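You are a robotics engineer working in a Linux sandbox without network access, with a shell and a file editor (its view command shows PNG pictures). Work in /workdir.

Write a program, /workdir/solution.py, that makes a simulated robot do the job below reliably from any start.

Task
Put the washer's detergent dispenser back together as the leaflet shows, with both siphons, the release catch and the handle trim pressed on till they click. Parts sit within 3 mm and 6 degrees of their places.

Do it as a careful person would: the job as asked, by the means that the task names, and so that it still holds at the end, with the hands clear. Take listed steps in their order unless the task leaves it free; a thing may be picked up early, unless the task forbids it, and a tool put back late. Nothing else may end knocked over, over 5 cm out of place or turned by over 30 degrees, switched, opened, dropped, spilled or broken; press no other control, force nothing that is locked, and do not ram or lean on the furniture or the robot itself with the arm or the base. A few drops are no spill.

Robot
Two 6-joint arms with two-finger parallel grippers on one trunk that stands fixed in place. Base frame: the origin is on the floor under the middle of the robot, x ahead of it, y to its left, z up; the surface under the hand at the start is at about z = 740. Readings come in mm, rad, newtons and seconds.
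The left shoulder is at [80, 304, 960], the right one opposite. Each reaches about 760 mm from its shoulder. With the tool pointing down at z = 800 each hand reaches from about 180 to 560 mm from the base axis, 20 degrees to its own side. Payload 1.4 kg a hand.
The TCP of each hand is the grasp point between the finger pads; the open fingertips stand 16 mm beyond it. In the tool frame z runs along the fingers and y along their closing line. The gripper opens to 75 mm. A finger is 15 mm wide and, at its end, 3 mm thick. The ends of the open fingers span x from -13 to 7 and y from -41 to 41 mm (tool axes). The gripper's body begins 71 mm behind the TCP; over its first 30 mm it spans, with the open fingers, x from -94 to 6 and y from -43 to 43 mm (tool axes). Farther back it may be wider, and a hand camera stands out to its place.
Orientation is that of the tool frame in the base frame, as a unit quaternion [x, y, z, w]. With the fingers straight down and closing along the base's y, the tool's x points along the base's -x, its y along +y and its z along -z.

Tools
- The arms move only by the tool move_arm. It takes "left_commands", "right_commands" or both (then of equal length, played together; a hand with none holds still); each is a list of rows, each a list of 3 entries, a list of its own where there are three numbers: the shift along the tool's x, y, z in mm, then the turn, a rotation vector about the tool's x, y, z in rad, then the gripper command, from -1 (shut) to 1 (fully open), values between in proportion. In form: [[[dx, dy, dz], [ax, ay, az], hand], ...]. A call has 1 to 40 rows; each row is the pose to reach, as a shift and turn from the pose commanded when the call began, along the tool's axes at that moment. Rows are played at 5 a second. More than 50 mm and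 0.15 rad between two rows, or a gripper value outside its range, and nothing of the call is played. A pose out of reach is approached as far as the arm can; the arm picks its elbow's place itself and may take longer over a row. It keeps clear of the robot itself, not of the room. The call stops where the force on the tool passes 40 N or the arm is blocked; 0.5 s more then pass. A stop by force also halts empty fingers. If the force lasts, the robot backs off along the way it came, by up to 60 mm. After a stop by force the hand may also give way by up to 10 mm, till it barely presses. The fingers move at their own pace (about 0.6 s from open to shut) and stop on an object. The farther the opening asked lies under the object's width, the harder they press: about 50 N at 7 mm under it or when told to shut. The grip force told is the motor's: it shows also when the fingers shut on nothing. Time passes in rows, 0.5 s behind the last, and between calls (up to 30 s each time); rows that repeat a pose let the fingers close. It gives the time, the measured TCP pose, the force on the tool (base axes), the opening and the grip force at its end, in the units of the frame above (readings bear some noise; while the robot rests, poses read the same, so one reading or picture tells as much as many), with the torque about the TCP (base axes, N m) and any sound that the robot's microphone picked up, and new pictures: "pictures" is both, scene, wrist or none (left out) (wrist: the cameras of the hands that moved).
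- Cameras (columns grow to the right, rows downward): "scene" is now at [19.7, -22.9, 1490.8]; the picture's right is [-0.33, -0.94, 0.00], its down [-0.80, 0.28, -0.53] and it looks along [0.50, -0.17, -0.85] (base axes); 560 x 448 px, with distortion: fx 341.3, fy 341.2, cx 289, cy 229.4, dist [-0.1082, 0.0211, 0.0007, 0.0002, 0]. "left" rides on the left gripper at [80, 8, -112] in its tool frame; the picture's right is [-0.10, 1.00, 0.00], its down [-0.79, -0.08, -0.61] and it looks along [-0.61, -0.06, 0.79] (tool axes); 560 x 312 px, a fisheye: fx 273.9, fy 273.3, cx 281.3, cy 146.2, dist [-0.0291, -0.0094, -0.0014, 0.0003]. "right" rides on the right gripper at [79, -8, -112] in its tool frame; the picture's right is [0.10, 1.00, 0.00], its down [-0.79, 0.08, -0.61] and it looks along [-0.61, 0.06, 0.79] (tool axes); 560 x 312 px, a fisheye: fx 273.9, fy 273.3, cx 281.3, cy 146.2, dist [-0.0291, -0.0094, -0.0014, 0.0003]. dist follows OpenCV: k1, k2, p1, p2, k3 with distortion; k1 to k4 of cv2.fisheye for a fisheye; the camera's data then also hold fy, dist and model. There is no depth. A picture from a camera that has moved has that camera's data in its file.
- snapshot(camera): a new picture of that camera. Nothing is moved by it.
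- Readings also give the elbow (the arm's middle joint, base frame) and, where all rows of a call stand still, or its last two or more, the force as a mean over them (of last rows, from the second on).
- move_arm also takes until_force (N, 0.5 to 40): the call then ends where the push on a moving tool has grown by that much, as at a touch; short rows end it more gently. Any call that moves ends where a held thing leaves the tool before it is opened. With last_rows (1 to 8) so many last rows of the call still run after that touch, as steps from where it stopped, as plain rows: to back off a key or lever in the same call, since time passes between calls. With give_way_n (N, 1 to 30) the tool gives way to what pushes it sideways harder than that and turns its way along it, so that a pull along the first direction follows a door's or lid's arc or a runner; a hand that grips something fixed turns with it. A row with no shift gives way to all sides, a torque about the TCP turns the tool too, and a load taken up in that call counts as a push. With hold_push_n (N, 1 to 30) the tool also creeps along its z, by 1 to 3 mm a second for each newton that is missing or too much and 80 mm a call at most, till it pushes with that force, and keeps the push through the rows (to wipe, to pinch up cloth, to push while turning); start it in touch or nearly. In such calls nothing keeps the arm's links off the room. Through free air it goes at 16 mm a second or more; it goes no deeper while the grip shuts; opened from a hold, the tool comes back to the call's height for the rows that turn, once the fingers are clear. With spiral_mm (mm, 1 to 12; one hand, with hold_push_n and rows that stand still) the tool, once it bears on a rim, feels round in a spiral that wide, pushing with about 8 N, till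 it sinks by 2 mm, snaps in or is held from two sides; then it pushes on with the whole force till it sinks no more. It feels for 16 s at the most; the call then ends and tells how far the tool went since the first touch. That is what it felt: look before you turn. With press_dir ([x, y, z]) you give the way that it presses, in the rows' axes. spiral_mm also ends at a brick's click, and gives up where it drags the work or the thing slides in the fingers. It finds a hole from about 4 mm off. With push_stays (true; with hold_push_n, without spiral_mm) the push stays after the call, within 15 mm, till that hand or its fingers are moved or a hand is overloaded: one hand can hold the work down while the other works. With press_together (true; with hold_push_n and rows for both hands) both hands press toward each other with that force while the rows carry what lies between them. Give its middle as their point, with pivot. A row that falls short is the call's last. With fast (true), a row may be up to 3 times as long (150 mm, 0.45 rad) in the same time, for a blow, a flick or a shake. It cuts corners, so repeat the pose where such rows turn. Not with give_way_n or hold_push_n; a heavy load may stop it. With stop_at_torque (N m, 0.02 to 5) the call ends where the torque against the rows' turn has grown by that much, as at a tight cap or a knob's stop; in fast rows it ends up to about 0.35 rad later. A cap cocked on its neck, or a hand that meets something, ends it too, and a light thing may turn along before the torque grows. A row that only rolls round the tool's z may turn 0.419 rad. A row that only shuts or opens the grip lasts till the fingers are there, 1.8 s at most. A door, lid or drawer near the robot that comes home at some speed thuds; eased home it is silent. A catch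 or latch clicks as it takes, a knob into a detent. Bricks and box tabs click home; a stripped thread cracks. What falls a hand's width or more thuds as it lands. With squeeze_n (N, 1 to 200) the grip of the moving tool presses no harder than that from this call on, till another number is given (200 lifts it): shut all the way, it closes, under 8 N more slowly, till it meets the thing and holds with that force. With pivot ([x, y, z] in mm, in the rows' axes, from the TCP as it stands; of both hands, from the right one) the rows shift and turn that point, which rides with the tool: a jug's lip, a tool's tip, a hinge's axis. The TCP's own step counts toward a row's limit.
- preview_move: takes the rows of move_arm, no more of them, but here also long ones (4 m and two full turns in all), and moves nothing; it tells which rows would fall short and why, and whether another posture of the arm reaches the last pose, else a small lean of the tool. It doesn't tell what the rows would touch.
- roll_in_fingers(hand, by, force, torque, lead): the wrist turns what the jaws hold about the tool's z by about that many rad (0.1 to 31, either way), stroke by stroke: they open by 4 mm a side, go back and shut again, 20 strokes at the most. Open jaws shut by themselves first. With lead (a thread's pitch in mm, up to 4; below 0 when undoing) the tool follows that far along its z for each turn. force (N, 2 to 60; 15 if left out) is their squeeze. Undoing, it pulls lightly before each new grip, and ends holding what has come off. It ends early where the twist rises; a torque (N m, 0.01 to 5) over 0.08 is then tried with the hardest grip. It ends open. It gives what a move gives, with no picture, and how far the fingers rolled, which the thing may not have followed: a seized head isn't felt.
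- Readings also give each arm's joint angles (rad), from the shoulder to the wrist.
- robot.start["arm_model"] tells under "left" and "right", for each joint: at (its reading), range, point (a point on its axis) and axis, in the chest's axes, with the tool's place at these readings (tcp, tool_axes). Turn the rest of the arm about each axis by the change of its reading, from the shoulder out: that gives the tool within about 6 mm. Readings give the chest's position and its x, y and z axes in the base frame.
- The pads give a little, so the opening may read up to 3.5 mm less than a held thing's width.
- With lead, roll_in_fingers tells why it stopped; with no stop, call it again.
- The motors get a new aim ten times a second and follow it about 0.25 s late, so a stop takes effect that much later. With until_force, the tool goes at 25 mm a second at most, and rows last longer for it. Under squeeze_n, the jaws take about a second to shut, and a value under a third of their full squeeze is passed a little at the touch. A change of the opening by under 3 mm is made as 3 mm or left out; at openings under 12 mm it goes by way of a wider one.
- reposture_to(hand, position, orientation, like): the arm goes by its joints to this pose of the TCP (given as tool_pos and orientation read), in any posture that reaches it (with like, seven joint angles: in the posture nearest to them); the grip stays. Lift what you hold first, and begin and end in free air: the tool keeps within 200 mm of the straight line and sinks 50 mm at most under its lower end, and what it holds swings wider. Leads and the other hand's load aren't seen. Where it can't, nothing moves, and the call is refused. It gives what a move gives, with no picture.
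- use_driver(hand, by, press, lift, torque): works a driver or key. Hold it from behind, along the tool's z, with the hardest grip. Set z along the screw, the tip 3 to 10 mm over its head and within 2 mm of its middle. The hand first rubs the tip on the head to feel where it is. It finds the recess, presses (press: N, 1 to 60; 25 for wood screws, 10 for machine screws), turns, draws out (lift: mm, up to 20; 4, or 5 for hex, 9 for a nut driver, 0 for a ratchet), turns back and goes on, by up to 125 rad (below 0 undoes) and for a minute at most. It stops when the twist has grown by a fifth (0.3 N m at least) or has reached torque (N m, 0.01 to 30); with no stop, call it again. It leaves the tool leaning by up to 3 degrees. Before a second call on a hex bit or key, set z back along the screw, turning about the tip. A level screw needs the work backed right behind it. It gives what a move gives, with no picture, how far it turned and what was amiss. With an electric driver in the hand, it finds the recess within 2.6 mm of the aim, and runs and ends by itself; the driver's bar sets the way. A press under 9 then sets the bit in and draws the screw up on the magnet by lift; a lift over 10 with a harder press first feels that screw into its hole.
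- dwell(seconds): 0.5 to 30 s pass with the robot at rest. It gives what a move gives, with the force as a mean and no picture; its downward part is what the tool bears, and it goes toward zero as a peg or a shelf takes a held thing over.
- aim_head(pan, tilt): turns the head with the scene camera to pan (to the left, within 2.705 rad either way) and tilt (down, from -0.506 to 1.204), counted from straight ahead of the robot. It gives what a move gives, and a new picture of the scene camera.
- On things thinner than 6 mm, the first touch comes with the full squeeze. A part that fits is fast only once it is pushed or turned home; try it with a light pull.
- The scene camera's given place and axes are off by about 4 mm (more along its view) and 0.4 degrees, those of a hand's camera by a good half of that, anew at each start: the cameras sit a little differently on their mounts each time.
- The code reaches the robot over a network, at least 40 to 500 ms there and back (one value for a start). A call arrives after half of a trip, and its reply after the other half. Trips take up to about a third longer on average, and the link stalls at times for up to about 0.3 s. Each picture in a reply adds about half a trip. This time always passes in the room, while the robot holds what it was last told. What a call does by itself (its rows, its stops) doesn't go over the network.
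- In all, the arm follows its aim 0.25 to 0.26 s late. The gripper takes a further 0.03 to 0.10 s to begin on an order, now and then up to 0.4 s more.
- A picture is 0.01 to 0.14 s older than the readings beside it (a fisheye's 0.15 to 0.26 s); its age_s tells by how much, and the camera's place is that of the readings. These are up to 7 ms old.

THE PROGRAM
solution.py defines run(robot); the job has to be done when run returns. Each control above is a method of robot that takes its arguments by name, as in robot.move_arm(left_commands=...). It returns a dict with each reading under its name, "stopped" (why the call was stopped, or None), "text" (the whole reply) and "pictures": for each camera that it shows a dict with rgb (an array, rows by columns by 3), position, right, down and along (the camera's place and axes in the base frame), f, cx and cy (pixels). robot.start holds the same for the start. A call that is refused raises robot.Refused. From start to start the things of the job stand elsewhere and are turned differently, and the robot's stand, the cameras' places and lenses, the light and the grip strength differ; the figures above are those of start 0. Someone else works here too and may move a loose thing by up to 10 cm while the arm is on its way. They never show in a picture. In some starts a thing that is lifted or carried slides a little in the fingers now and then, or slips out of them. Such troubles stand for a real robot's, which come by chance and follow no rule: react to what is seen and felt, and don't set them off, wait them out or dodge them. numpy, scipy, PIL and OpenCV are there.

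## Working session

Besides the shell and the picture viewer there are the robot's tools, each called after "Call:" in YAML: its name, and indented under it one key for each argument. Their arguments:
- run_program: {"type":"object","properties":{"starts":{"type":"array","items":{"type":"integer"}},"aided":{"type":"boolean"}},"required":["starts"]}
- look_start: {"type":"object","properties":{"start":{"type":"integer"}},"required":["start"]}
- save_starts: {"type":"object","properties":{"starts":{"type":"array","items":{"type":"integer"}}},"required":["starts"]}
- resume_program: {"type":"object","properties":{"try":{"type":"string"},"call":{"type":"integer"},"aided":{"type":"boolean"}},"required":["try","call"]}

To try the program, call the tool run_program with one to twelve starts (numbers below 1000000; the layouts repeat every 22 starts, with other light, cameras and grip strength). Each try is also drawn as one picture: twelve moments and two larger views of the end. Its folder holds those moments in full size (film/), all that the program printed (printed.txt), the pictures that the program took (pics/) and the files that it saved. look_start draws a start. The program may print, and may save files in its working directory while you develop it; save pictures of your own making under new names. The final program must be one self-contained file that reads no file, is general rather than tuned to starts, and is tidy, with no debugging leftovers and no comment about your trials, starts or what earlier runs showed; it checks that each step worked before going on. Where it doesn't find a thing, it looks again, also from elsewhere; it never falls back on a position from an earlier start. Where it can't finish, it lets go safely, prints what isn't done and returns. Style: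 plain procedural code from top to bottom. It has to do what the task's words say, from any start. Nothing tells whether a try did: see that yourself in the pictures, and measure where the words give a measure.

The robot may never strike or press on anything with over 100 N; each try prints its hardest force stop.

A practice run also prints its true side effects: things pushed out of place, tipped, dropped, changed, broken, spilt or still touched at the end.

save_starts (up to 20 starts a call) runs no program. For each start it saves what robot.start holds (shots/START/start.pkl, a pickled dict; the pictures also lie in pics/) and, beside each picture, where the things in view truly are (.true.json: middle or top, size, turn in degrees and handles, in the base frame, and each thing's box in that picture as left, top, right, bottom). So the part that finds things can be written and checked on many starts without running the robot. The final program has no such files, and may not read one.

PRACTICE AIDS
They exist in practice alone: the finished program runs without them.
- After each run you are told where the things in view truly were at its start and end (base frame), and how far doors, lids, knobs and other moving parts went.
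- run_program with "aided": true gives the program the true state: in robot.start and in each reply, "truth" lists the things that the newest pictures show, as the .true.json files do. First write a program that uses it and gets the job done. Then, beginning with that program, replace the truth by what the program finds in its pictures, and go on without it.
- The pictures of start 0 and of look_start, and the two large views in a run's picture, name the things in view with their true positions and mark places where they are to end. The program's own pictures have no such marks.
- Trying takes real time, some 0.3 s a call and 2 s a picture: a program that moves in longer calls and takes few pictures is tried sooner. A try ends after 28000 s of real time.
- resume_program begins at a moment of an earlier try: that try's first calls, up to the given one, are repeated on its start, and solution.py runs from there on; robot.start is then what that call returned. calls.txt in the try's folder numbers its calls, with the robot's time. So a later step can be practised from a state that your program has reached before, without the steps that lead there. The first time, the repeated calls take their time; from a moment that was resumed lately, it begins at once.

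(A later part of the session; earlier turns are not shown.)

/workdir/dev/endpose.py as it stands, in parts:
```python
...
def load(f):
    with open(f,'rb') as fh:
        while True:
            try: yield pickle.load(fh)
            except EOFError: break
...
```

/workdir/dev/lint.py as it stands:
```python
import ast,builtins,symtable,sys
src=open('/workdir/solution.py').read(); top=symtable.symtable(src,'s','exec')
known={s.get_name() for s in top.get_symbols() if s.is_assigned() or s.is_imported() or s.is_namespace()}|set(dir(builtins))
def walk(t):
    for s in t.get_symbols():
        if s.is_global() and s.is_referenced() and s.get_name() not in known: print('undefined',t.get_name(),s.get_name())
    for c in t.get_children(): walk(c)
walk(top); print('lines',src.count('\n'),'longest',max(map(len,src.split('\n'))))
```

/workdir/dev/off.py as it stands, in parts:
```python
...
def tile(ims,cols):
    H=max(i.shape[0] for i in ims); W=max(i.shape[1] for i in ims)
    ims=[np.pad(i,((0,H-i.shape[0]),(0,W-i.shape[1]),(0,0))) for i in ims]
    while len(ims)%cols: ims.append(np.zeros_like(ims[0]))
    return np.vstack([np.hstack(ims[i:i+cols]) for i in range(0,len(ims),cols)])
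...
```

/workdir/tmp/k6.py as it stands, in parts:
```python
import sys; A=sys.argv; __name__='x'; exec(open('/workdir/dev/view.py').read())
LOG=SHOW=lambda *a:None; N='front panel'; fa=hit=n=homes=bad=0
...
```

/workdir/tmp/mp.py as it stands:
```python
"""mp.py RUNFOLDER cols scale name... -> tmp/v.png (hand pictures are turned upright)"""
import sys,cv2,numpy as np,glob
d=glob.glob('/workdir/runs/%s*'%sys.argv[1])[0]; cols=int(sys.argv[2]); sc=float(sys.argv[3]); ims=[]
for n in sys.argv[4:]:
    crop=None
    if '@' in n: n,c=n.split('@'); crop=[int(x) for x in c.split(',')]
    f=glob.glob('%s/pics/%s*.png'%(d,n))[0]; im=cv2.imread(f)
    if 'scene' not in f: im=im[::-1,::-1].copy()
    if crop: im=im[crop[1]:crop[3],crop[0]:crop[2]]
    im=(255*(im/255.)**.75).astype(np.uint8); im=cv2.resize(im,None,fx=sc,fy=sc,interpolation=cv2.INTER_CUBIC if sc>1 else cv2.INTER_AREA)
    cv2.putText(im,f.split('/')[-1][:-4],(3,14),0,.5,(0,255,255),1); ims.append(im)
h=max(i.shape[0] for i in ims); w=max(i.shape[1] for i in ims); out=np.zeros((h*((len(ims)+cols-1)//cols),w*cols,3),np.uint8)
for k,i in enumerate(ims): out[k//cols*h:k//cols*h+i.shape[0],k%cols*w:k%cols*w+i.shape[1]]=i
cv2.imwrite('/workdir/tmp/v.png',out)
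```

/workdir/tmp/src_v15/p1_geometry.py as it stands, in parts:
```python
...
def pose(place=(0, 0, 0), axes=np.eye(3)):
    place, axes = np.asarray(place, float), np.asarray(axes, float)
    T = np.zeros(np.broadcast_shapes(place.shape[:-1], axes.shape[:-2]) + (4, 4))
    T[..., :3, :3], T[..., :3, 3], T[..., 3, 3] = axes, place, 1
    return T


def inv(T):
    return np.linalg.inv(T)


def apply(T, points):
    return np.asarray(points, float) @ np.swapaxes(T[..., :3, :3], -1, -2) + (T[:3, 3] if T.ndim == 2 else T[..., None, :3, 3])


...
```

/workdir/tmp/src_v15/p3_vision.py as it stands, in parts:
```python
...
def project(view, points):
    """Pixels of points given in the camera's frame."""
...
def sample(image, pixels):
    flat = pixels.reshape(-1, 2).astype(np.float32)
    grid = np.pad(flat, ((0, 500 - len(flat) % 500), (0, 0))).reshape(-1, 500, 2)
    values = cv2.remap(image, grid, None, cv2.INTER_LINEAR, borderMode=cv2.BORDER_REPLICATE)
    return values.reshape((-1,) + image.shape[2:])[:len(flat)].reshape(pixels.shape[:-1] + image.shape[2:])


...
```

Call:
run_program:
  starts: [485,486,487,489,490,491,494,496,497,499]
  aided: false

```text
start 485: the program ran to its end; ended at 1062 s after 362 calls; force stops 0; side effects: none; picture: runs/064_start485/film.png
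truly, at the start (base frame, mm): detergent dispenser middle [655.0, 49.0, 768.0], turned -85.0 degrees; gel flap middle [526.0, 383.0, 779.0], turned -81.0 degrees; bleach baffle middle [541.0, 284.0, 779.0], turned -81.0 degrees; softener cover middle [610.0, -133.0, 753.0], turned 107.0 degrees; front panel middle [671.0, 364.0, 781.0], turned -161.0 degrees; blue siphon middle [459.0, 174.0, 749.0], turned 150.0 degrees; green siphon middle [499.0, -248.0, 749.0], turned -127.0 degrees; release catch middle [484.0, 32.0, 751.0], turned 166.0 degrees; handle trim middle [382.0, 71.0, 747.0], turned 121.0 degrees; slotted rest middle [573.0, 340.0, 750.0], turned -81.0 degrees
truly, at the end (base frame, mm): detergent dispenser middle [400.0, 157.0, 765.0], turned -161.0 degrees; gel flap middle [457.0, 129.0, 776.0], turned -161.0 degrees; bleach baffle middle [352.0, 127.0, 776.0], turned -161.0 degrees; softener cover middle [406.0, 107.0, 797.0], turned -161.0 degrees; front panel middle [368.0, 249.0, 778.0], turned -161.0 degrees; green siphon middle [367.0, 86.0, 765.0], turned 33.0 degrees; release catch middle [469.0, 96.0, 791.0], turned -161.0 degrees; handle trim middle [365.0, 256.0, 815.0], turned -161.0 degrees
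All parts are fitted.

start 486: the program ran to its end; ended at 893 s after 319 calls; force stops 0; side effects: none; picture: runs/064_start486/film.png
truly, at the start (base frame, mm): detergent dispenser middle [430.0, -264.0, 767.0], turned -92.0 degrees; gel flap middle [455.0, 29.0, 779.0], turned -84.0 degrees; bleach baffle middle [466.0, -71.0, 779.0], turned -84.0 degrees; softener cover middle [380.0, -391.0, 753.0], turned 95.0 degrees; front panel middle [656.0, 53.0, 776.0], turned -70.0 degrees; blue siphon middle [375.0, -112.0, 749.0], turned 23.0 degrees; green siphon middle [610.0, -553.0, 749.0], turned -177.0 degrees; release catch middle [429.0, -456.0, 751.0], turned -166.0 degrees; handle trim middle [381.0, -530.0, 747.0], turned 93.0 degrees; drying mat middle [574.0, -283.0, 741.0], turned -93.0 degrees
truly, at the end (base frame, mm): detergent dispenser middle [430.0, -264.0, 767.0], turned -92.0 degrees; gel flap middle [476.0, -222.0, 780.0], turned -92.0 degrees; bleach baffle middle [439.0, -320.0, 779.0], turned 88.0 degrees; softener cover middle [477.0, -278.0, 800.0], turned 88.0 degrees; front panel middle [332.0, -260.0, 778.0], turned -92.0 degrees; green siphon middle [483.0, -321.0, 768.0], turned 73.0 degrees; release catch middle [512.0, -223.0, 795.0], turned -92.0 degrees; handle trim middle [324.0, -260.0, 814.0], turned -93.0 degrees
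All parts are fitted.

start 487: the program ran to its end; ended at 1146 s after 347 calls; force stops 0; side effects: none; picture: runs/064_start487/film.png
truly, at the start (base frame, mm): detergent dispenser middle [607.0, -45.0, 768.0], turned -87.0 degrees; gel flap middle [485.0, 254.0, 779.0], turned -103.0 degrees; bleach baffle middle [462.0, 156.0, 779.0], turned -103.0 degrees; softener cover middle [528.0, -300.0, 753.0], turned -162.0 degrees; front panel middle [556.0, 314.0, 781.0], turned 65.0 degrees; blue siphon middle [402.0, -3.0, 749.0], turned -168.0 degrees; green siphon middle [462.0, -192.0, 749.0], turned 49.0 degrees; release catch middle [391.0, -265.0, 751.0], turned -23.0 degrees; handle trim middle [699.0, -233.0, 747.0], turned -66.0 degrees; drying mat middle [597.0, -45.0, 741.0], turned -87.0 degrees; slotted rest middle [513.0, 196.0, 750.0], turned -103.0 degrees
truly, at the end (base frame, mm): detergent dispenser middle [369.0, -44.0, 765.0], turned -160.0 degrees; gel flap middle [427.0, -71.0, 776.0], turned 20.0 degrees; bleach baffle middle [321.0, -75.0, 776.0], turned -160.0 degrees; softener cover middle [376.0, -94.0, 797.0], turned 21.0 degrees; front panel middle [335.0, 47.0, 778.0], turned -160.0 degrees; green siphon middle [337.0, -116.0, 765.0], turned 60.0 degrees; release catch middle [439.0, -105.0, 791.0], turned 21.0 degrees; handle trim middle [333.0, 54.0, 815.0], turned 19.0 degrees
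All parts are fitted.

start 489: the program ran to its end; ended at 1088 s after 333 calls; force stops 0; side effects: none; picture: runs/064_start489/film.png
truly, at the start (base frame, mm): detergent dispenser middle [564.0, 111.0, 768.0], turned -89.0 degrees; gel flap middle [420.0, 458.0, 779.0], turned -101.0 degrees; bleach baffle middle [401.0, 360.0, 779.0], turned -101.0 degrees; softener cover middle [461.0, -171.0, 753.0], turned -9.0 degrees; front panel middle [555.0, 360.0, 781.0], turned -176.0 degrees; blue siphon middle [571.0, -73.0, 749.0], turned -57.0 degrees; green siphon middle [410.0, 42.0, 749.0], turned 95.0 degrees; release catch middle [493.0, -45.0, 751.0], turned 32.0 degrees; handle trim middle [665.0, -159.0, 747.0], turned 30.0 degrees; slotted rest middle [450.0, 401.0, 750.0], turned -101.0 degrees; drying mat middle [554.0, 111.0, 741.0], turned -89.0 degrees
truly, at the end (base frame, mm): detergent dispenser middle [367.0, 39.0, 767.0], turned -160.0 degrees; gel flap middle [423.0, 11.0, 779.0], turned -160.0 degrees; bleach baffle middle [319.0, 8.0, 777.0], turned -160.0 degrees; softener cover middle [372.0, -11.0, 799.0], turned 20.0 degrees; front panel middle [333.0, 131.0, 779.0], turned -160.0 degrees; green siphon middle [334.0, -33.0, 766.0], turned 14.0 degrees; release catch middle [436.0, -22.0, 794.0], turned -160.0 degrees; handle trim middle [330.0, 137.0, 816.0], turned -160.0 degrees; slotted rest middle [450.0, 401.0, 750.0], turned -101.0 degrees
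All parts are fitted.

start 490: the program ran to its end; ended at 1048 s after 368 calls; force stops 0; side effects: none; picture: runs/064_start490/film.png
truly, at the start (base frame, mm): detergent dispenser middle [353.0, -256.0, 767.0], turned -178.0 degrees; gel flap middle [483.0, 100.0, 779.0], turned -95.0 degrees; bleach baffle middle [475.0, 0.0, 779.0], turned -95.0 degrees; softener cover middle [619.0, -668.0, 753.0], turned -111.0 degrees; front panel middle [621.0, 105.0, 776.0], turned 125.0 degrees; blue siphon middle [538.0, -403.0, 749.0], turned -151.0 degrees; green siphon middle [465.0, -425.0, 749.0], turned 145.0 degrees; release catch middle [421.0, -555.0, 751.0], turned 116.0 degrees; handle trim middle [631.0, -319.0, 750.0], turned -90.0 degrees
truly, at the end (base frame, mm): detergent dispenser middle [367.0, -162.0, 767.0], turned -19.0 degrees; gel flap middle [341.0, -106.0, 778.0], turned -19.0 degrees; bleach baffle middle [423.0, -169.0, 780.0], turned 161.0 degrees; softener cover middle [393.0, -119.0, 800.0], turned -19.0 degrees; front panel middle [334.0, -254.0, 780.0], turned -19.0 degrees; green siphon middle [438.0, -127.0, 768.0], turned 88.0 degrees; release catch middle [352.0, -71.0, 793.0], turned 160.0 degrees; handle trim middle [331.0, -260.0, 816.0], turned 160.0 degrees
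All parts are fitted.

start 491: the program ran to its end; ended at 1183 s after 416 calls; force stops 0; side effects: none; picture: runs/064_start491/film.png
truly, at the start (base frame, mm): detergent dispenser middle [580.0, 100.0, 768.0], turned -90.0 degrees; gel flap middle [535.0, 426.0, 779.0], turned -104.0 degrees; bleach baffle middle [512.0, 329.0, 779.0], turned -104.0 degrees; softener cover middle [607.0, -80.0, 753.0], turned -105.0 degrees; front panel middle [344.0, 288.0, 776.0], turned 71.0 degrees; blue siphon middle [380.0, 10.0, 749.0], turned 17.0 degrees; green siphon middle [364.0, 78.0, 749.0], turned -30.0 degrees; release catch middle [409.0, 138.0, 751.0], turned -176.0 degrees; handle trim middle [669.0, -241.0, 747.0], turned -66.0 degrees; slotted rest middle [562.0, 368.0, 750.0], turned -104.0 degrees; drying mat middle [570.0, 100.0, 741.0], turned -90.0 degrees
truly, at the end (base frame, mm): detergent dispenser middle [402.0, -80.0, 767.0], turned -40.0 degrees; gel flap middle [396.0, -18.0, 779.0], turned 140.0 degrees; bleach baffle middle [452.0, -107.0, 778.0], turned 140.0 degrees; softener cover middle [441.0, -50.0, 799.0], turned 140.0 degrees; front panel middle [340.0, -156.0, 778.0], turned -40.0 degrees; blue siphon middle [444.0, -47.0, 767.0], turned -75.0 degrees; green siphon middle [480.0, -72.0, 767.0], turned 92.0 degrees; release catch middle [419.0, 10.0, 794.0], turned 136.0 degrees; handle trim middle [335.0, -162.0, 814.0], turned -39.0 degrees
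All parts are fitted.

start 494: the program ran to its end; ended at 1228 s after 404 calls; force stops 0; side effects: none; picture: runs/064_start494/film.png
truly, at the start (base frame, mm): detergent dispenser middle [574.0, 35.0, 768.0], turned -88.0 degrees; gel flap middle [366.0, 364.0, 779.0], turned -85.0 degrees; bleach baffle middle [375.0, 264.0, 779.0], turned -85.0 degrees; softener cover middle [636.0, -295.0, 753.0], turned -39.0 degrees; front panel middle [456.0, 322.0, 782.0], turned -85.0 degrees; blue siphon middle [369.0, 13.0, 749.0], turned 77.0 degrees; green siphon middle [570.0, -105.0, 749.0], turned 170.0 degrees; release catch middle [505.0, -179.0, 751.0], turned -142.0 degrees; handle trim middle [350.0, -197.0, 747.0], turned -43.0 degrees; slotted rest middle [410.0, 318.0, 750.0], turned -85.0 degrees; drying mat middle [564.0, 34.0, 741.0], turned -88.0 degrees
truly, at the end (base frame, mm): detergent dispenser middle [398.0, -1.0, 767.0], turned -140.0 degrees; gel flap middle [460.0, -7.0, 780.0], turned 40.0 degrees; bleach baffle middle [363.0, -45.0, 778.0], turned -140.0 degrees; softener cover middle [420.0, -45.0, 799.0], turned -141.0 degrees; front panel middle [335.0, 74.0, 779.0], turned -140.0 degrees; green siphon middle [391.0, -79.0, 767.0], turned -41.0 degrees; release catch middle [483.0, -35.0, 795.0], turned 42.0 degrees; handle trim middle [329.0, 80.0, 815.0], turned 39.0 degrees; slotted rest middle [410.0, 318.0, 750.0], turned -85.0 degrees
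All parts are fitted.

start 496: the program ran to its end; ended at 1039 s after 358 calls; force stops 0; side effects: none; picture: runs/064_start496/film.png
truly, at the start (base frame, mm): detergent dispenser middle [303.0, 277.0, 765.0], turned -93.0 degrees; gel flap middle [389.0, 535.0, 779.0], turned -85.0 degrees; bleach baffle middle [398.0, 435.0, 779.0], turned -85.0 degrees; softener cover middle [355.0, 57.0, 753.0], turned -82.0 degrees; front panel middle [640.0, 479.0, 776.0], turned 92.0 degrees; blue siphon middle [523.0, -9.0, 749.0], turned 84.0 degrees; green siphon middle [504.0, 90.0, 749.0], turned -23.0 degrees; release catch middle [314.0, 156.0, 751.0], turned 56.0 degrees; handle trim middle [606.0, -16.0, 747.0], turned -144.0 degrees; slotted rest middle [433.0, 489.0, 750.0], turned -85.0 degrees; drying mat middle [520.0, 250.0, 741.0], turned -90.0 degrees
truly, at the end (base frame, mm): detergent dispenser middle [463.0, 241.0, 768.0], turned 180.0 degrees; gel flap middle [507.0, 195.0, 779.0], turned 180.0 degrees; bleach baffle middle [408.0, 229.0, 779.0], turned 180.0 degrees; softener cover middle [452.0, 191.0, 800.0], turned 179.0 degrees; front panel middle [464.0, 338.0, 781.0], turned 180.0 degrees; green siphon middle [407.0, 185.0, 768.0], turned -134.0 degrees; release catch middle [507.0, 159.0, 794.0], turned -180.0 degrees; handle trim middle [464.0, 346.0, 818.0], turned 179.0 degrees; slotted rest middle [433.0, 489.0, 750.0], turned -84.0 degrees
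All parts are fitted.

start 497: the program ran to its end; ended at 1140 s after 339 calls; force stops 0; side effects: none; picture: runs/064_start497/film.png
truly, at the start (base frame, mm): detergent dispenser middle [596.0, -6.0, 768.0], turned -94.0 degrees; gel flap middle [527.0, 332.0, 779.0], turned -106.0 degrees; bleach baffle middle [499.0, 236.0, 779.0], turned -106.0 degrees; softener cover middle [631.0, -357.0, 753.0], turned -173.0 degrees; front panel middle [394.0, 241.0, 779.0], turned 20.0 degrees; blue siphon middle [382.0, -48.0, 749.0], turned -155.0 degrees; green siphon middle [448.0, -259.0, 749.0], turned 47.0 degrees; release catch middle [694.0, -168.0, 751.0], turned -152.0 degrees; handle trim middle [342.0, -97.0, 747.0], turned -11.0 degrees; slotted rest middle [551.0, 272.0, 750.0], turned -106.0 degrees; drying mat middle [586.0, -6.0, 741.0], turned -94.0 degrees
truly, at the end (base frame, mm): detergent dispenser middle [370.0, -36.0, 767.0], turned -160.0 degrees; gel flap middle [427.0, -64.0, 779.0], turned -160.0 degrees; bleach baffle middle [322.0, -66.0, 778.0], turned 20.0 degrees; softener cover middle [376.0, -85.0, 799.0], turned -160.0 degrees; front panel middle [338.0, 56.0, 778.0], turned -160.0 degrees; green siphon middle [337.0, -107.0, 767.0], turned -162.0 degrees; release catch middle [439.0, -97.0, 794.0], turned 21.0 degrees; handle trim middle [335.0, 64.0, 814.0], turned 20.0 degrees
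All parts are fitted.

start 499: the program ran to its end; ended at 905 s after 313 calls; force stops 0; side effects: none; picture: runs/064_start499/film.png
truly, at the start (base frame, mm): detergent dispenser middle [557.0, -8.0, 768.0], turned -94.0 degrees; gel flap middle [480.0, 361.0, 779.0], turned -112.0 degrees; bleach baffle middle [442.0, 268.0, 779.0], turned -112.0 degrees; softener cover middle [566.0, -413.0, 753.0], turned -58.0 degrees; front panel middle [566.0, 216.0, 781.0], turned 162.0 degrees; blue siphon middle [373.0, -158.0, 749.0], turned 33.0 degrees; green siphon middle [462.0, -312.0, 749.0], turned -51.0 degrees; release catch middle [712.0, -226.0, 751.0], turned -63.0 degrees; handle trim middle [504.0, -228.0, 747.0], turned -22.0 degrees; slotted rest middle [498.0, 299.0, 750.0], turned -112.0 degrees; drying mat middle [547.0, -8.0, 741.0], turned -94.0 degrees
truly, at the end (base frame, mm): detergent dispenser middle [376.0, 0.0, 767.0], turned -160.0 degrees; gel flap middle [432.0, -28.0, 780.0], turned 20.0 degrees; bleach baffle middle [327.0, -31.0, 778.0], turned 20.0 degrees; softener cover middle [382.0, -50.0, 799.0], turned 20.0 degrees; front panel middle [343.0, 92.0, 779.0], turned -160.0 degrees; green siphon middle [343.0, -72.0, 766.0], turned -178.0 degrees; release catch middle [445.0, -61.0, 794.0], turned 23.0 degrees; handle trim middle [339.0, 99.0, 816.0], turned 20.0 degrees; slotted rest middle [498.0, 299.0, 750.0], turned -112.0 degrees
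All parts are fitted.
```

```bash
cd /workdir && cat > tmp/end064.txt <<'E'
485 400 157 765 -161 | 457 129 776 -161 | 352 127 776 -161 | 406 107 797 -161 | 368 249 778 -161 | 367 86 765 33 | 469 96 791 -161 | 365 256 815 -161
486 430 -264 767 -92 | 476 -222 780 -92 | 439 -320 779 88 | 477 -278 800 88 | 332 -260 778 -92 | 483 -321 768 73 | 512 -223 795 -92 | 324 -260 814 -93
487 369 -44 765 -160 | 427 -71 776 20 | 321 -75 776 -160 | 376 -94 797 21 | 335 47 778 -160 | 337 -116 765 60 | 439 -105 791 21 | 333 54 815 19
489 367 39 767 -160 | 423 11 779 -160 | 319 8 777 -160 | 372 -11 799 20 | 333 131 779 -160 | 334 -33 766 14 | 436 -22 794 -160 | 330 137 816 -160
490 367 -162 767 -19 | 341 -106 778 -19 | 423 -169 780 161 | 393 -119 800 -19 | 334 -254 780 -19 | 438 -127 768 88 | 352 -71 793 160 | 331 -260 816 160
491 402 -80 767 -40 | 396 -18 779 140 | 452 -107 778 140 | 441 -50 799 140 | 340 -156 778 -40 | 480 -72 767 92 | 419 10 794 136 | 335 -162 814 -39
494 398 -1 767 -140 | 460 -7 780 40 | 363 -45 778 -140 | 420 -45 799 -141 | 335 74 779 -140 | 391 -79 767 -41 | 483 -35 795 42 | 329 80 815 39
496 463 241 768 180 | 507 195 779 180 | 408 229 779 180 | 452 191 800 179 | 464 338 781 180 | 407 185 768 -134 | 507 159 794 -180 | 464 346 818 179
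497 370 -36 767 -160 | 427 -64 779 -160 | 322 -66 778 20 | 376 -85 799 -160 | 338 56 778 -160 | 337 -107 767 -162 | 439 -97 794 21 | 335 64 814 20
499 376 0 767 -160 | 432 -28 780 20 | 327 -31 778 20 | 382 -50 799 20 | 343 92 779 -160 | 343 -72 766 -178 | 445 -61 794 23 | 339 99 816 20
E
python dev/chk.py tmp/end064.txt; cmp solution.py tmp/final_v15.py && echo same; for d in runs/064_*; do echo "$d: $(cat $d/printed.txt | tr '\n' ' ') head looks at: $(awk '$4=="aim_head"{printf "%s(%ss) ",$1,$2}' $d/calls.txt)"; done; head -3 runs/064_start485/calls.txt; grep -n "def has_lost" -A8 solution.py; grep -n "def play" -A26 solution.py
```

```text
485 worst 1.3 mm trim 0 deg flap tilt 0.0 [0.7 0.5 0.1 0.7 0.5 0.9 1.3]
486 worst 1.5 mm flap 1 deg trim tilt 1.4 [1.5 1.4 1.2 0.9 0.9 0.5 1.1]
487 worst 1.0 mm flap 1 deg cover tilt 0.0 [1.  0.8 0.3 0.2 0.4 0.3 0.9]
489 worst 1.2 mm flap 0 deg flap tilt 1.1 [1.2 0.9 0.8 1.1 0.6 0.4 0.7]
490 worst 1.8 mm flap 1 deg catch tilt 1.1 [1.8 1.4 0.7 0.9 0.8 0.5 0.4]
491 worst 1.4 mm trim 4 deg catch tilt 1.1 [0.9 1.1 0.9 1.  0.7 0.9 1.4]
494 worst 1.9 mm trim 2 deg catch tilt 1.2 [1.3 1.3 0.9 0.9 0.6 0.5 1.9]
496 worst 1.3 mm trim 1 deg cover tilt 0.0 [0.9 0.7 1.1 0.3 0.5 0.5 1.3]
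497 worst 1.6 mm trim 1 deg catch tilt 1.1 [0.8 0.8 1.  0.7 0.8 0.9 1.6]
499 worst 1.9 mm baffle 3 deg catch tilt 1.1 [1.8 1.9 0.4 0.8 0.7 0.6 1.5]
same
runs/064_start485: All parts are fitted.  head looks at: 3(8.0s) 362(1062.2s) 
runs/064_start486: All parts are fitted.  head looks at: 3(6.4s) 319(892.9s) 
runs/064_start487: All parts are fitted.  head looks at: 3(8.4s) 347(1145.2s) 
runs/064_start489: All parts are fitted.  head looks at: 3(7.5s) 333(1087.2s) 
runs/064_start490: All parts are fitted.  head looks at: 3(5.5s) 368(1048.0s) 
runs/064_start491: All parts are fitted.  head looks at: 3(6.6s) 416(1182.8s) 
runs/064_start494: All parts are fitted.  head looks at: 3(7.2s) 404(1227.8s) 
runs/064_start496: All parts are fitted.  head looks at: 3(7.0s) 358(1039.1s) 
runs/064_start497: All parts are fitted.  head looks at: 3(8.4s) 339(1140.1s) 
runs/064_start499: All parts are fitted.  head looks at: 3(9.8s) 313(905.4s) 
1 1.6 s move_arm
2 6.8 s move_arm
3 8.0 s aim_head
1594:def has_lost(hand):
1595-    """Whether the thing that the hand took up has left its fingers."""
1596-    state = hands[hand]
1597-    return bool(state['load']) and state['width'] < max(1.0, state['gripped'] - 4)
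1598-
1599-
1600-def go_to(robot, hand, end, pictures='none'):
1601-    """Takes the hand through the free air to a pose as its motors read it, higher up if it is held up on the way."""
1602-    state = hands[hand]
573:def play(robot, hand, path, pictures='none'):
574-    """Sends the hand along poses as its motors read them; gives the last reply."""
575-    state = hands[hand]
576-    for first in range(0, len(path), 40):
577-        part = path[first:first + 40]
578-        steps = [to_step(inv(state['aim']) @ T) for T in part]
579-        rows = [[step[:3].tolist(), step[3:].tolist(), float(np.clip(state['opening'] / 37.5 - 1, -1, 1))] for step in steps]
580-        wanted = pictures if first + 40 >= len(path) else 'none'
581-        reply = note(robot.move_arm(**{hand + '_commands': rows}, pictures=wanted))
582-        state['aim'] = part[-1]
583-        state['short'] = bool(reply['stopped']) or 'out of reach' in reply['text']
584-        if state['short']:
585-            take_aim(robot, hand)
586-            return dict(reply, pictures={})
587-    return reply
588-
589-
590-def line(hand, start, end, pace):
591-    """Poses on the straight way between two poses, pace mm apart, or closer where the joints have to turn far."""
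592-    step = to_step(inv(start) @ end)
593-    turns = np.abs(joints_for(hand, end)[0] - joints_for(hand, start)[0]).max()
594-    count = int(max(np.linalg.norm(step[:3]), 200 * np.linalg.norm(step[3:]), 200 * turns) / pace) + 1
595-    return [start @ to_pose(step * (k + 1) / count) for k in range(count)]
596-
597-
598-def arc(hand, start, end):
599-    """Poses on the way between two poses on which all joints turn evenly, easing in and out."""
```

```bash
cd /workdir && python - <<'E'
import cv2,glob,numpy as np
ims=[]
for d in sorted(glob.glob('runs/064_*')):
    f=sorted(glob.glob(d+'/pics/*_scene.png'))[-1]; im=cv2.imread(f)[120:330,170:410]; im=cv2.resize(im,None,fx=1.25,fy=1.25,interpolation=cv2.INTER_CUBIC)
    cv2.putText(im,d[-3:],(3,14),0,.5,(0,255,255),1); ims.append(im)
cv2.imwrite('tmp/v.png',np.vstack([np.hstack(ims[:5]),np.hstack(ims[5:])]))
E
```

```text
(no output)
```

View /workdir/tmp/v.png

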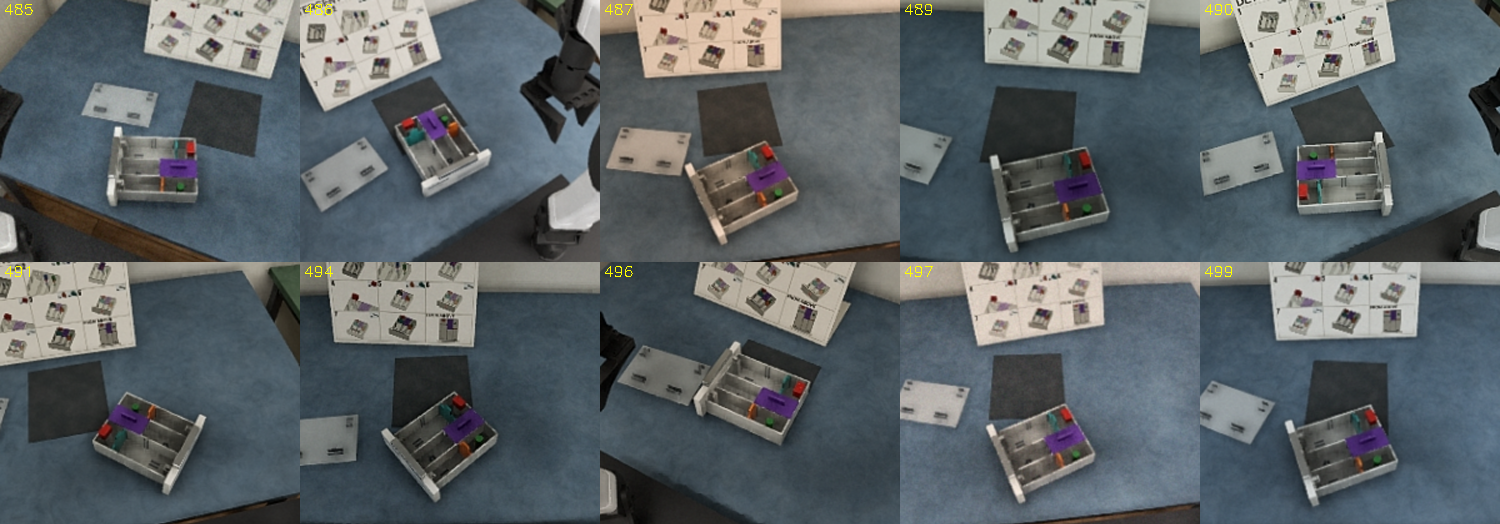

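```bash
cd /workdir && cat > tmp/k7.py <<'E'
import sys; A=sys.argv; __name__='x'; exec(open('/workdir/dev/view.py').read())
CAM={'left':((80,8,-112),[[-0.10,1,0],[-0.79,-0.08,-0.61],[-0.61,-0.06,0.79]]),'right':((79,-8,-112),[[0.10,1,0],[-0.79,0.08,-0.61],[-0.61,0.06,0.79]])}
rows=[]
for d in sorted(glob.glob('/workdir/runs/064_*')):
    was={}; ims=[]
    for f in sorted(glob.glob(d+'/pics/*_left.png')+glob.glob(d+'/pics/*_right.png')):
        h='left' if 'left' in f else 'right'; p=load(f); cam=pose(CAM[h][0],Rotation.from_matrix(np.array(CAM[h][1]).T).as_matrix())
        px=project(p,apply(inv(cam),[(7,y,z) for y in np.arange(-5,5.1,.5) for z in (-12,-16,-20)])); c=sample(p['rgb'].astype(np.float32),px)
        grey=p['rgb'][-40:-10,220:340].reshape(-1,3).mean(0); rel=c/grey
        shut=np.mean((rel.max(1)<1.9)&(np.ptp(rel,axis=1)<0.22*np.maximum(rel.mean(1),.6)))>0.97
        if shut and not was.get(h):
            im=p['rgb'][::-1,::-1,::-1][90:290,190:370].copy(); im=cv2.resize((255*(im/255.)**.7).astype(np.uint8),(135,150),interpolation=cv2.INTER_AREA)
            cv2.putText(im,d[-3:]+':'+f.split('/')[-1][:3],(2,12),0,.42,(0,255,255),1); ims.append(im)
        was[h]=shut
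    print(d[-3:],len(ims)); rows+=ims
cv2.imwrite('/workdir/tmp/v.png',tile(rows,11))
E
python tmp/k7.py
```

```text
485 8
486 7
487 10
489 8
490 8
491 7
494 5
496 10
497 6
499 6
```

View /workdir/tmp/v.png

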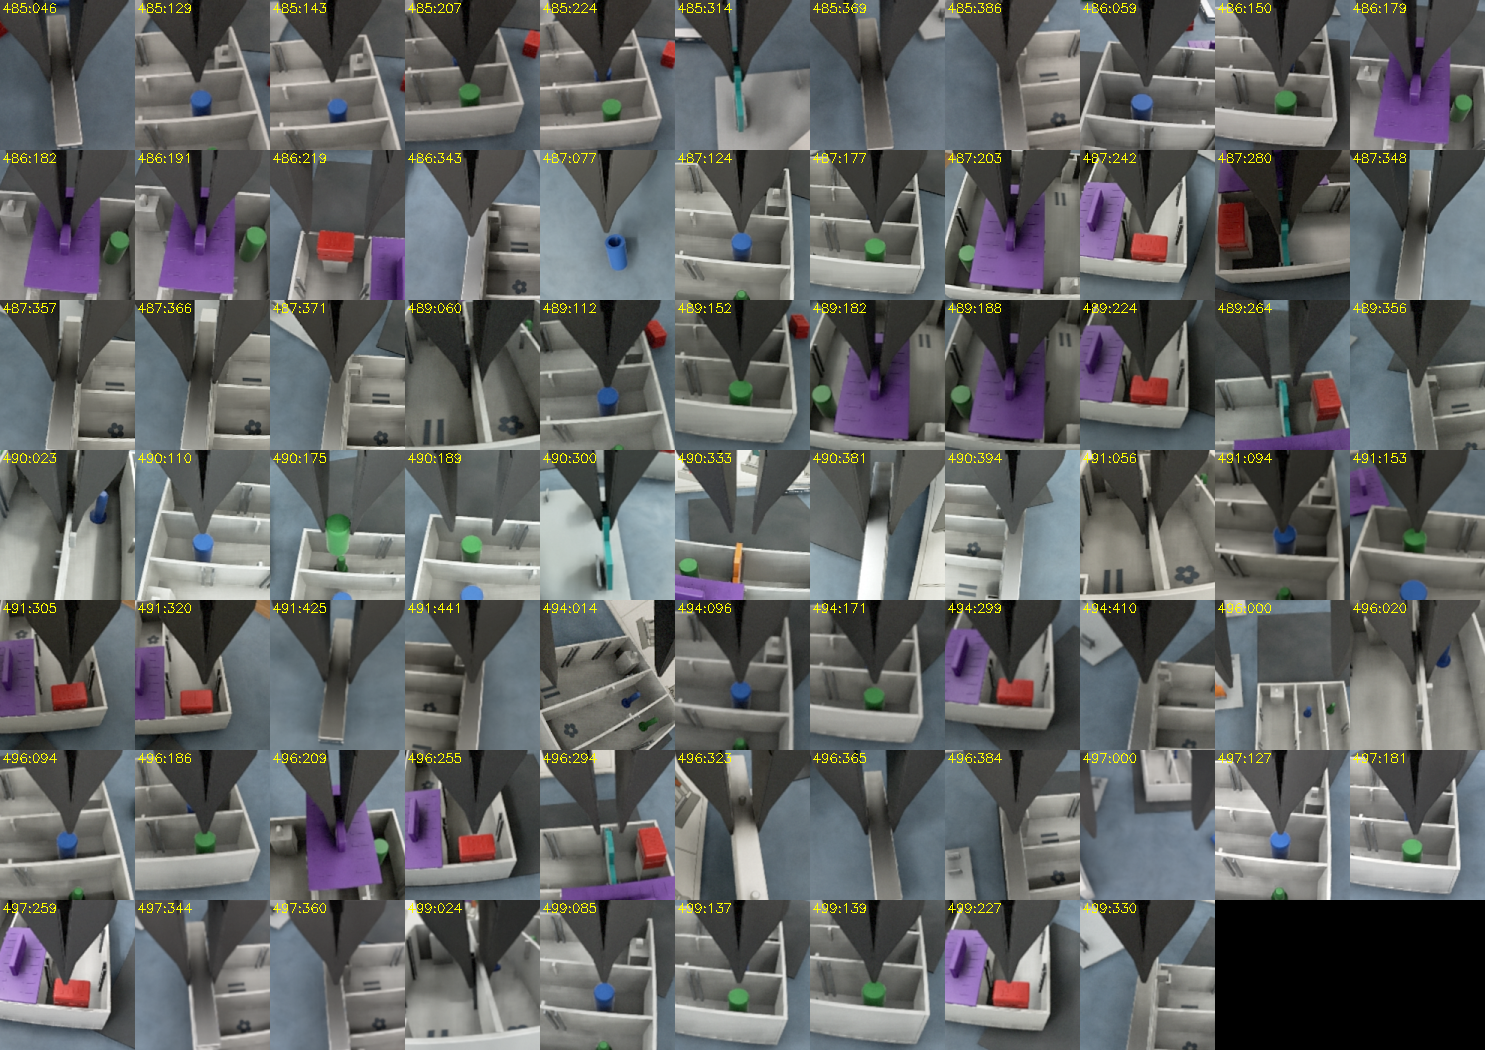

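```bash
cd /workdir && L=$(ls runs/064_start487/pics | grep png | awk -F_ '$1>=52 && $1<=96 {printf "%s@150,40,430,290 ", $1}'); echo $L | tr ' ' '\n' | cut -c1-3 | tr '\n' ' '; python tmp/mp.py 064_start487 7 0.7 $L; cmp solution.py tmp/final_v15.py && python dev/lint.py; grep -n "#" solution.py | grep -v -- "-----" | cut -c1-170
```

```text
052 053 055 057 064 067 068 070 071 072 073 076 077 079 081 083 084 085 087 088 089 090 092 093 lines 2313 longest 140
76:JOINT_STIFFNESS = np.array([80, 105, 48, 9, 9, 9]) * 1e3  # N mm per rad
188:# A finger in the tool's frame: rows of z, the x of its back and its thickness. Its front is at x = 7.
225:# The ways a thing can rest: the direction in its own frame that then points up, first as it is usually found.
234:# The parts in the leaflet's order: their seat in the dispenser, how far above it they meet their guide,
235:# and how far off in x and y they still slip into that guide.
246:HOLLOW = {'blue siphon': 0.6, 'green siphon': 0.8, 'release catch': 0.52}  # with the contrast that tells of the hole
248:# Where the fingers can hold a thing: the point between their pads, their closing line, the width there, and a cost.
263:# By how many degrees the fingers may meet a loose thing askew: about the vertical, and about the thing's length.
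271:BLOOM = 0.4  # pixels by which glare and blur may widen or narrow an outline all round
272:SHRINK = 0.6  # mm by which gloss and rounded edges may make a thing look smaller or larger
603:    bending = abs(last[2] - first[2]) / 12 * np.linalg.norm(fine[:, :2, 2], axis=1).max()  # a leaning hand trails a fast elbow
652:# The filter's state: the drift of each arm and the pose of each landmark.
750:    poor = best[1] < 0.8  # the long walls alone make a fair fit, however far it has slid along them
1100:        best = 0.3 if name == 'leaflet' else 0.5  # the leaflet hardly stands out against a wall
1105:                    fit -= 0.15  # the dispenser's walls look much like it
1131:BENT_ELBOW = 0.72  # rad; with less the arm is all but stretched
1132:RAKE_GAP = 22  # mm by which the panel is stood behind a part that it is to sweep
1133:LEAST_STEEP = -0.3  # how far down the fingers have to point at least
1135:strokes = []  # for each attempt to drag a thing: where it lay and in which direction it was drawn
1136:attempts = {}  # for the steps 'take', 'put' and 'seat' on a thing: the hand and its pose in each attempt that isn't to be repeated
1322:                # To press, the arm needs short levers, and room toward the trunk for the pose that it is then sent to.
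1660:looked_along = {}  # the lines of sight that were tried on a thing since it was last moved
1720:    for half in (0, 180) if found[0][0] < 0.7 else ():  # clutter round the thing may lead the wide search astray
1745:        cost += 6 * np.clip(along - 0.2, 0, 1)  # to see on which side its hooks are
2034:        if hover[2] > max(level, entry) + 19:  # something beside the guide holds the part up
2074:    standoff = -Y * 11 * (name == 'front panel')  # keeps its lower edge off the dispenser's rim
2089:        home = np.clip(level - entry, 0, 4)  # the pictures put the seat as much too low as they do the guide's top
2182:TRIM_ON_SIDE = 14.1  # the fingers shut farther than this only on the trim's height, not on its width
```

View /workdir/tmp/v.png

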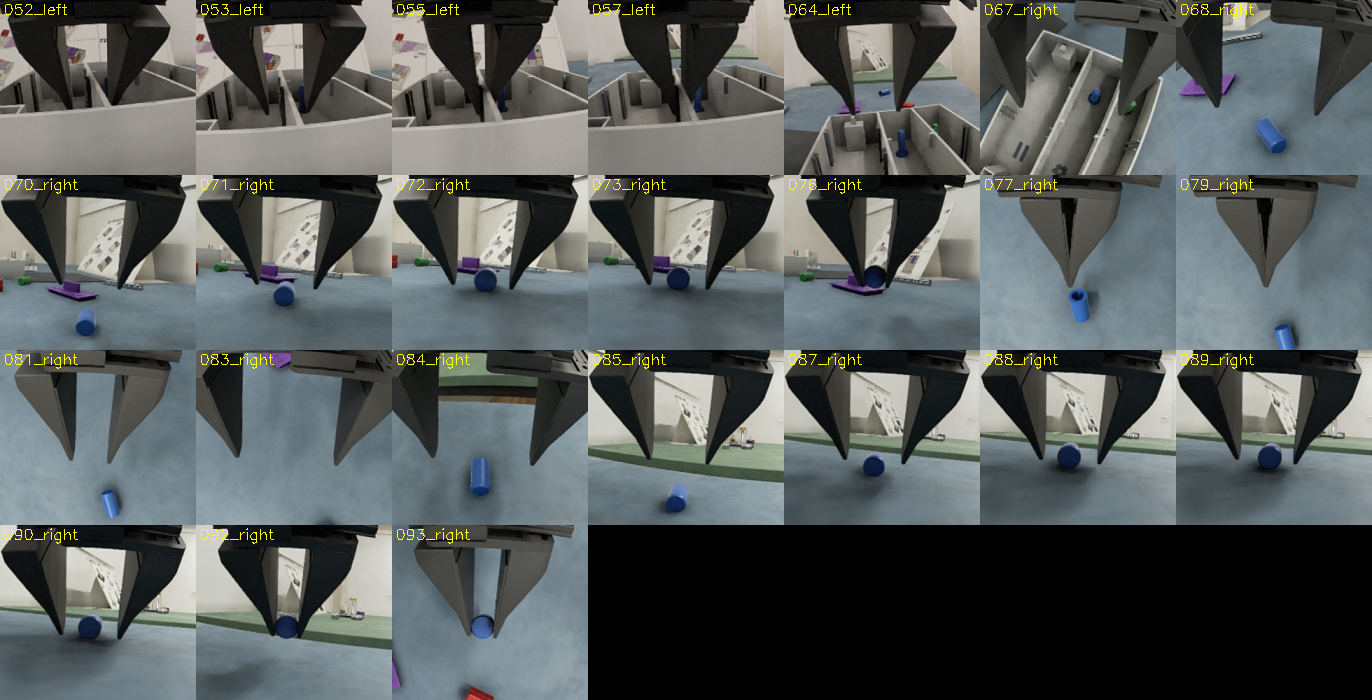

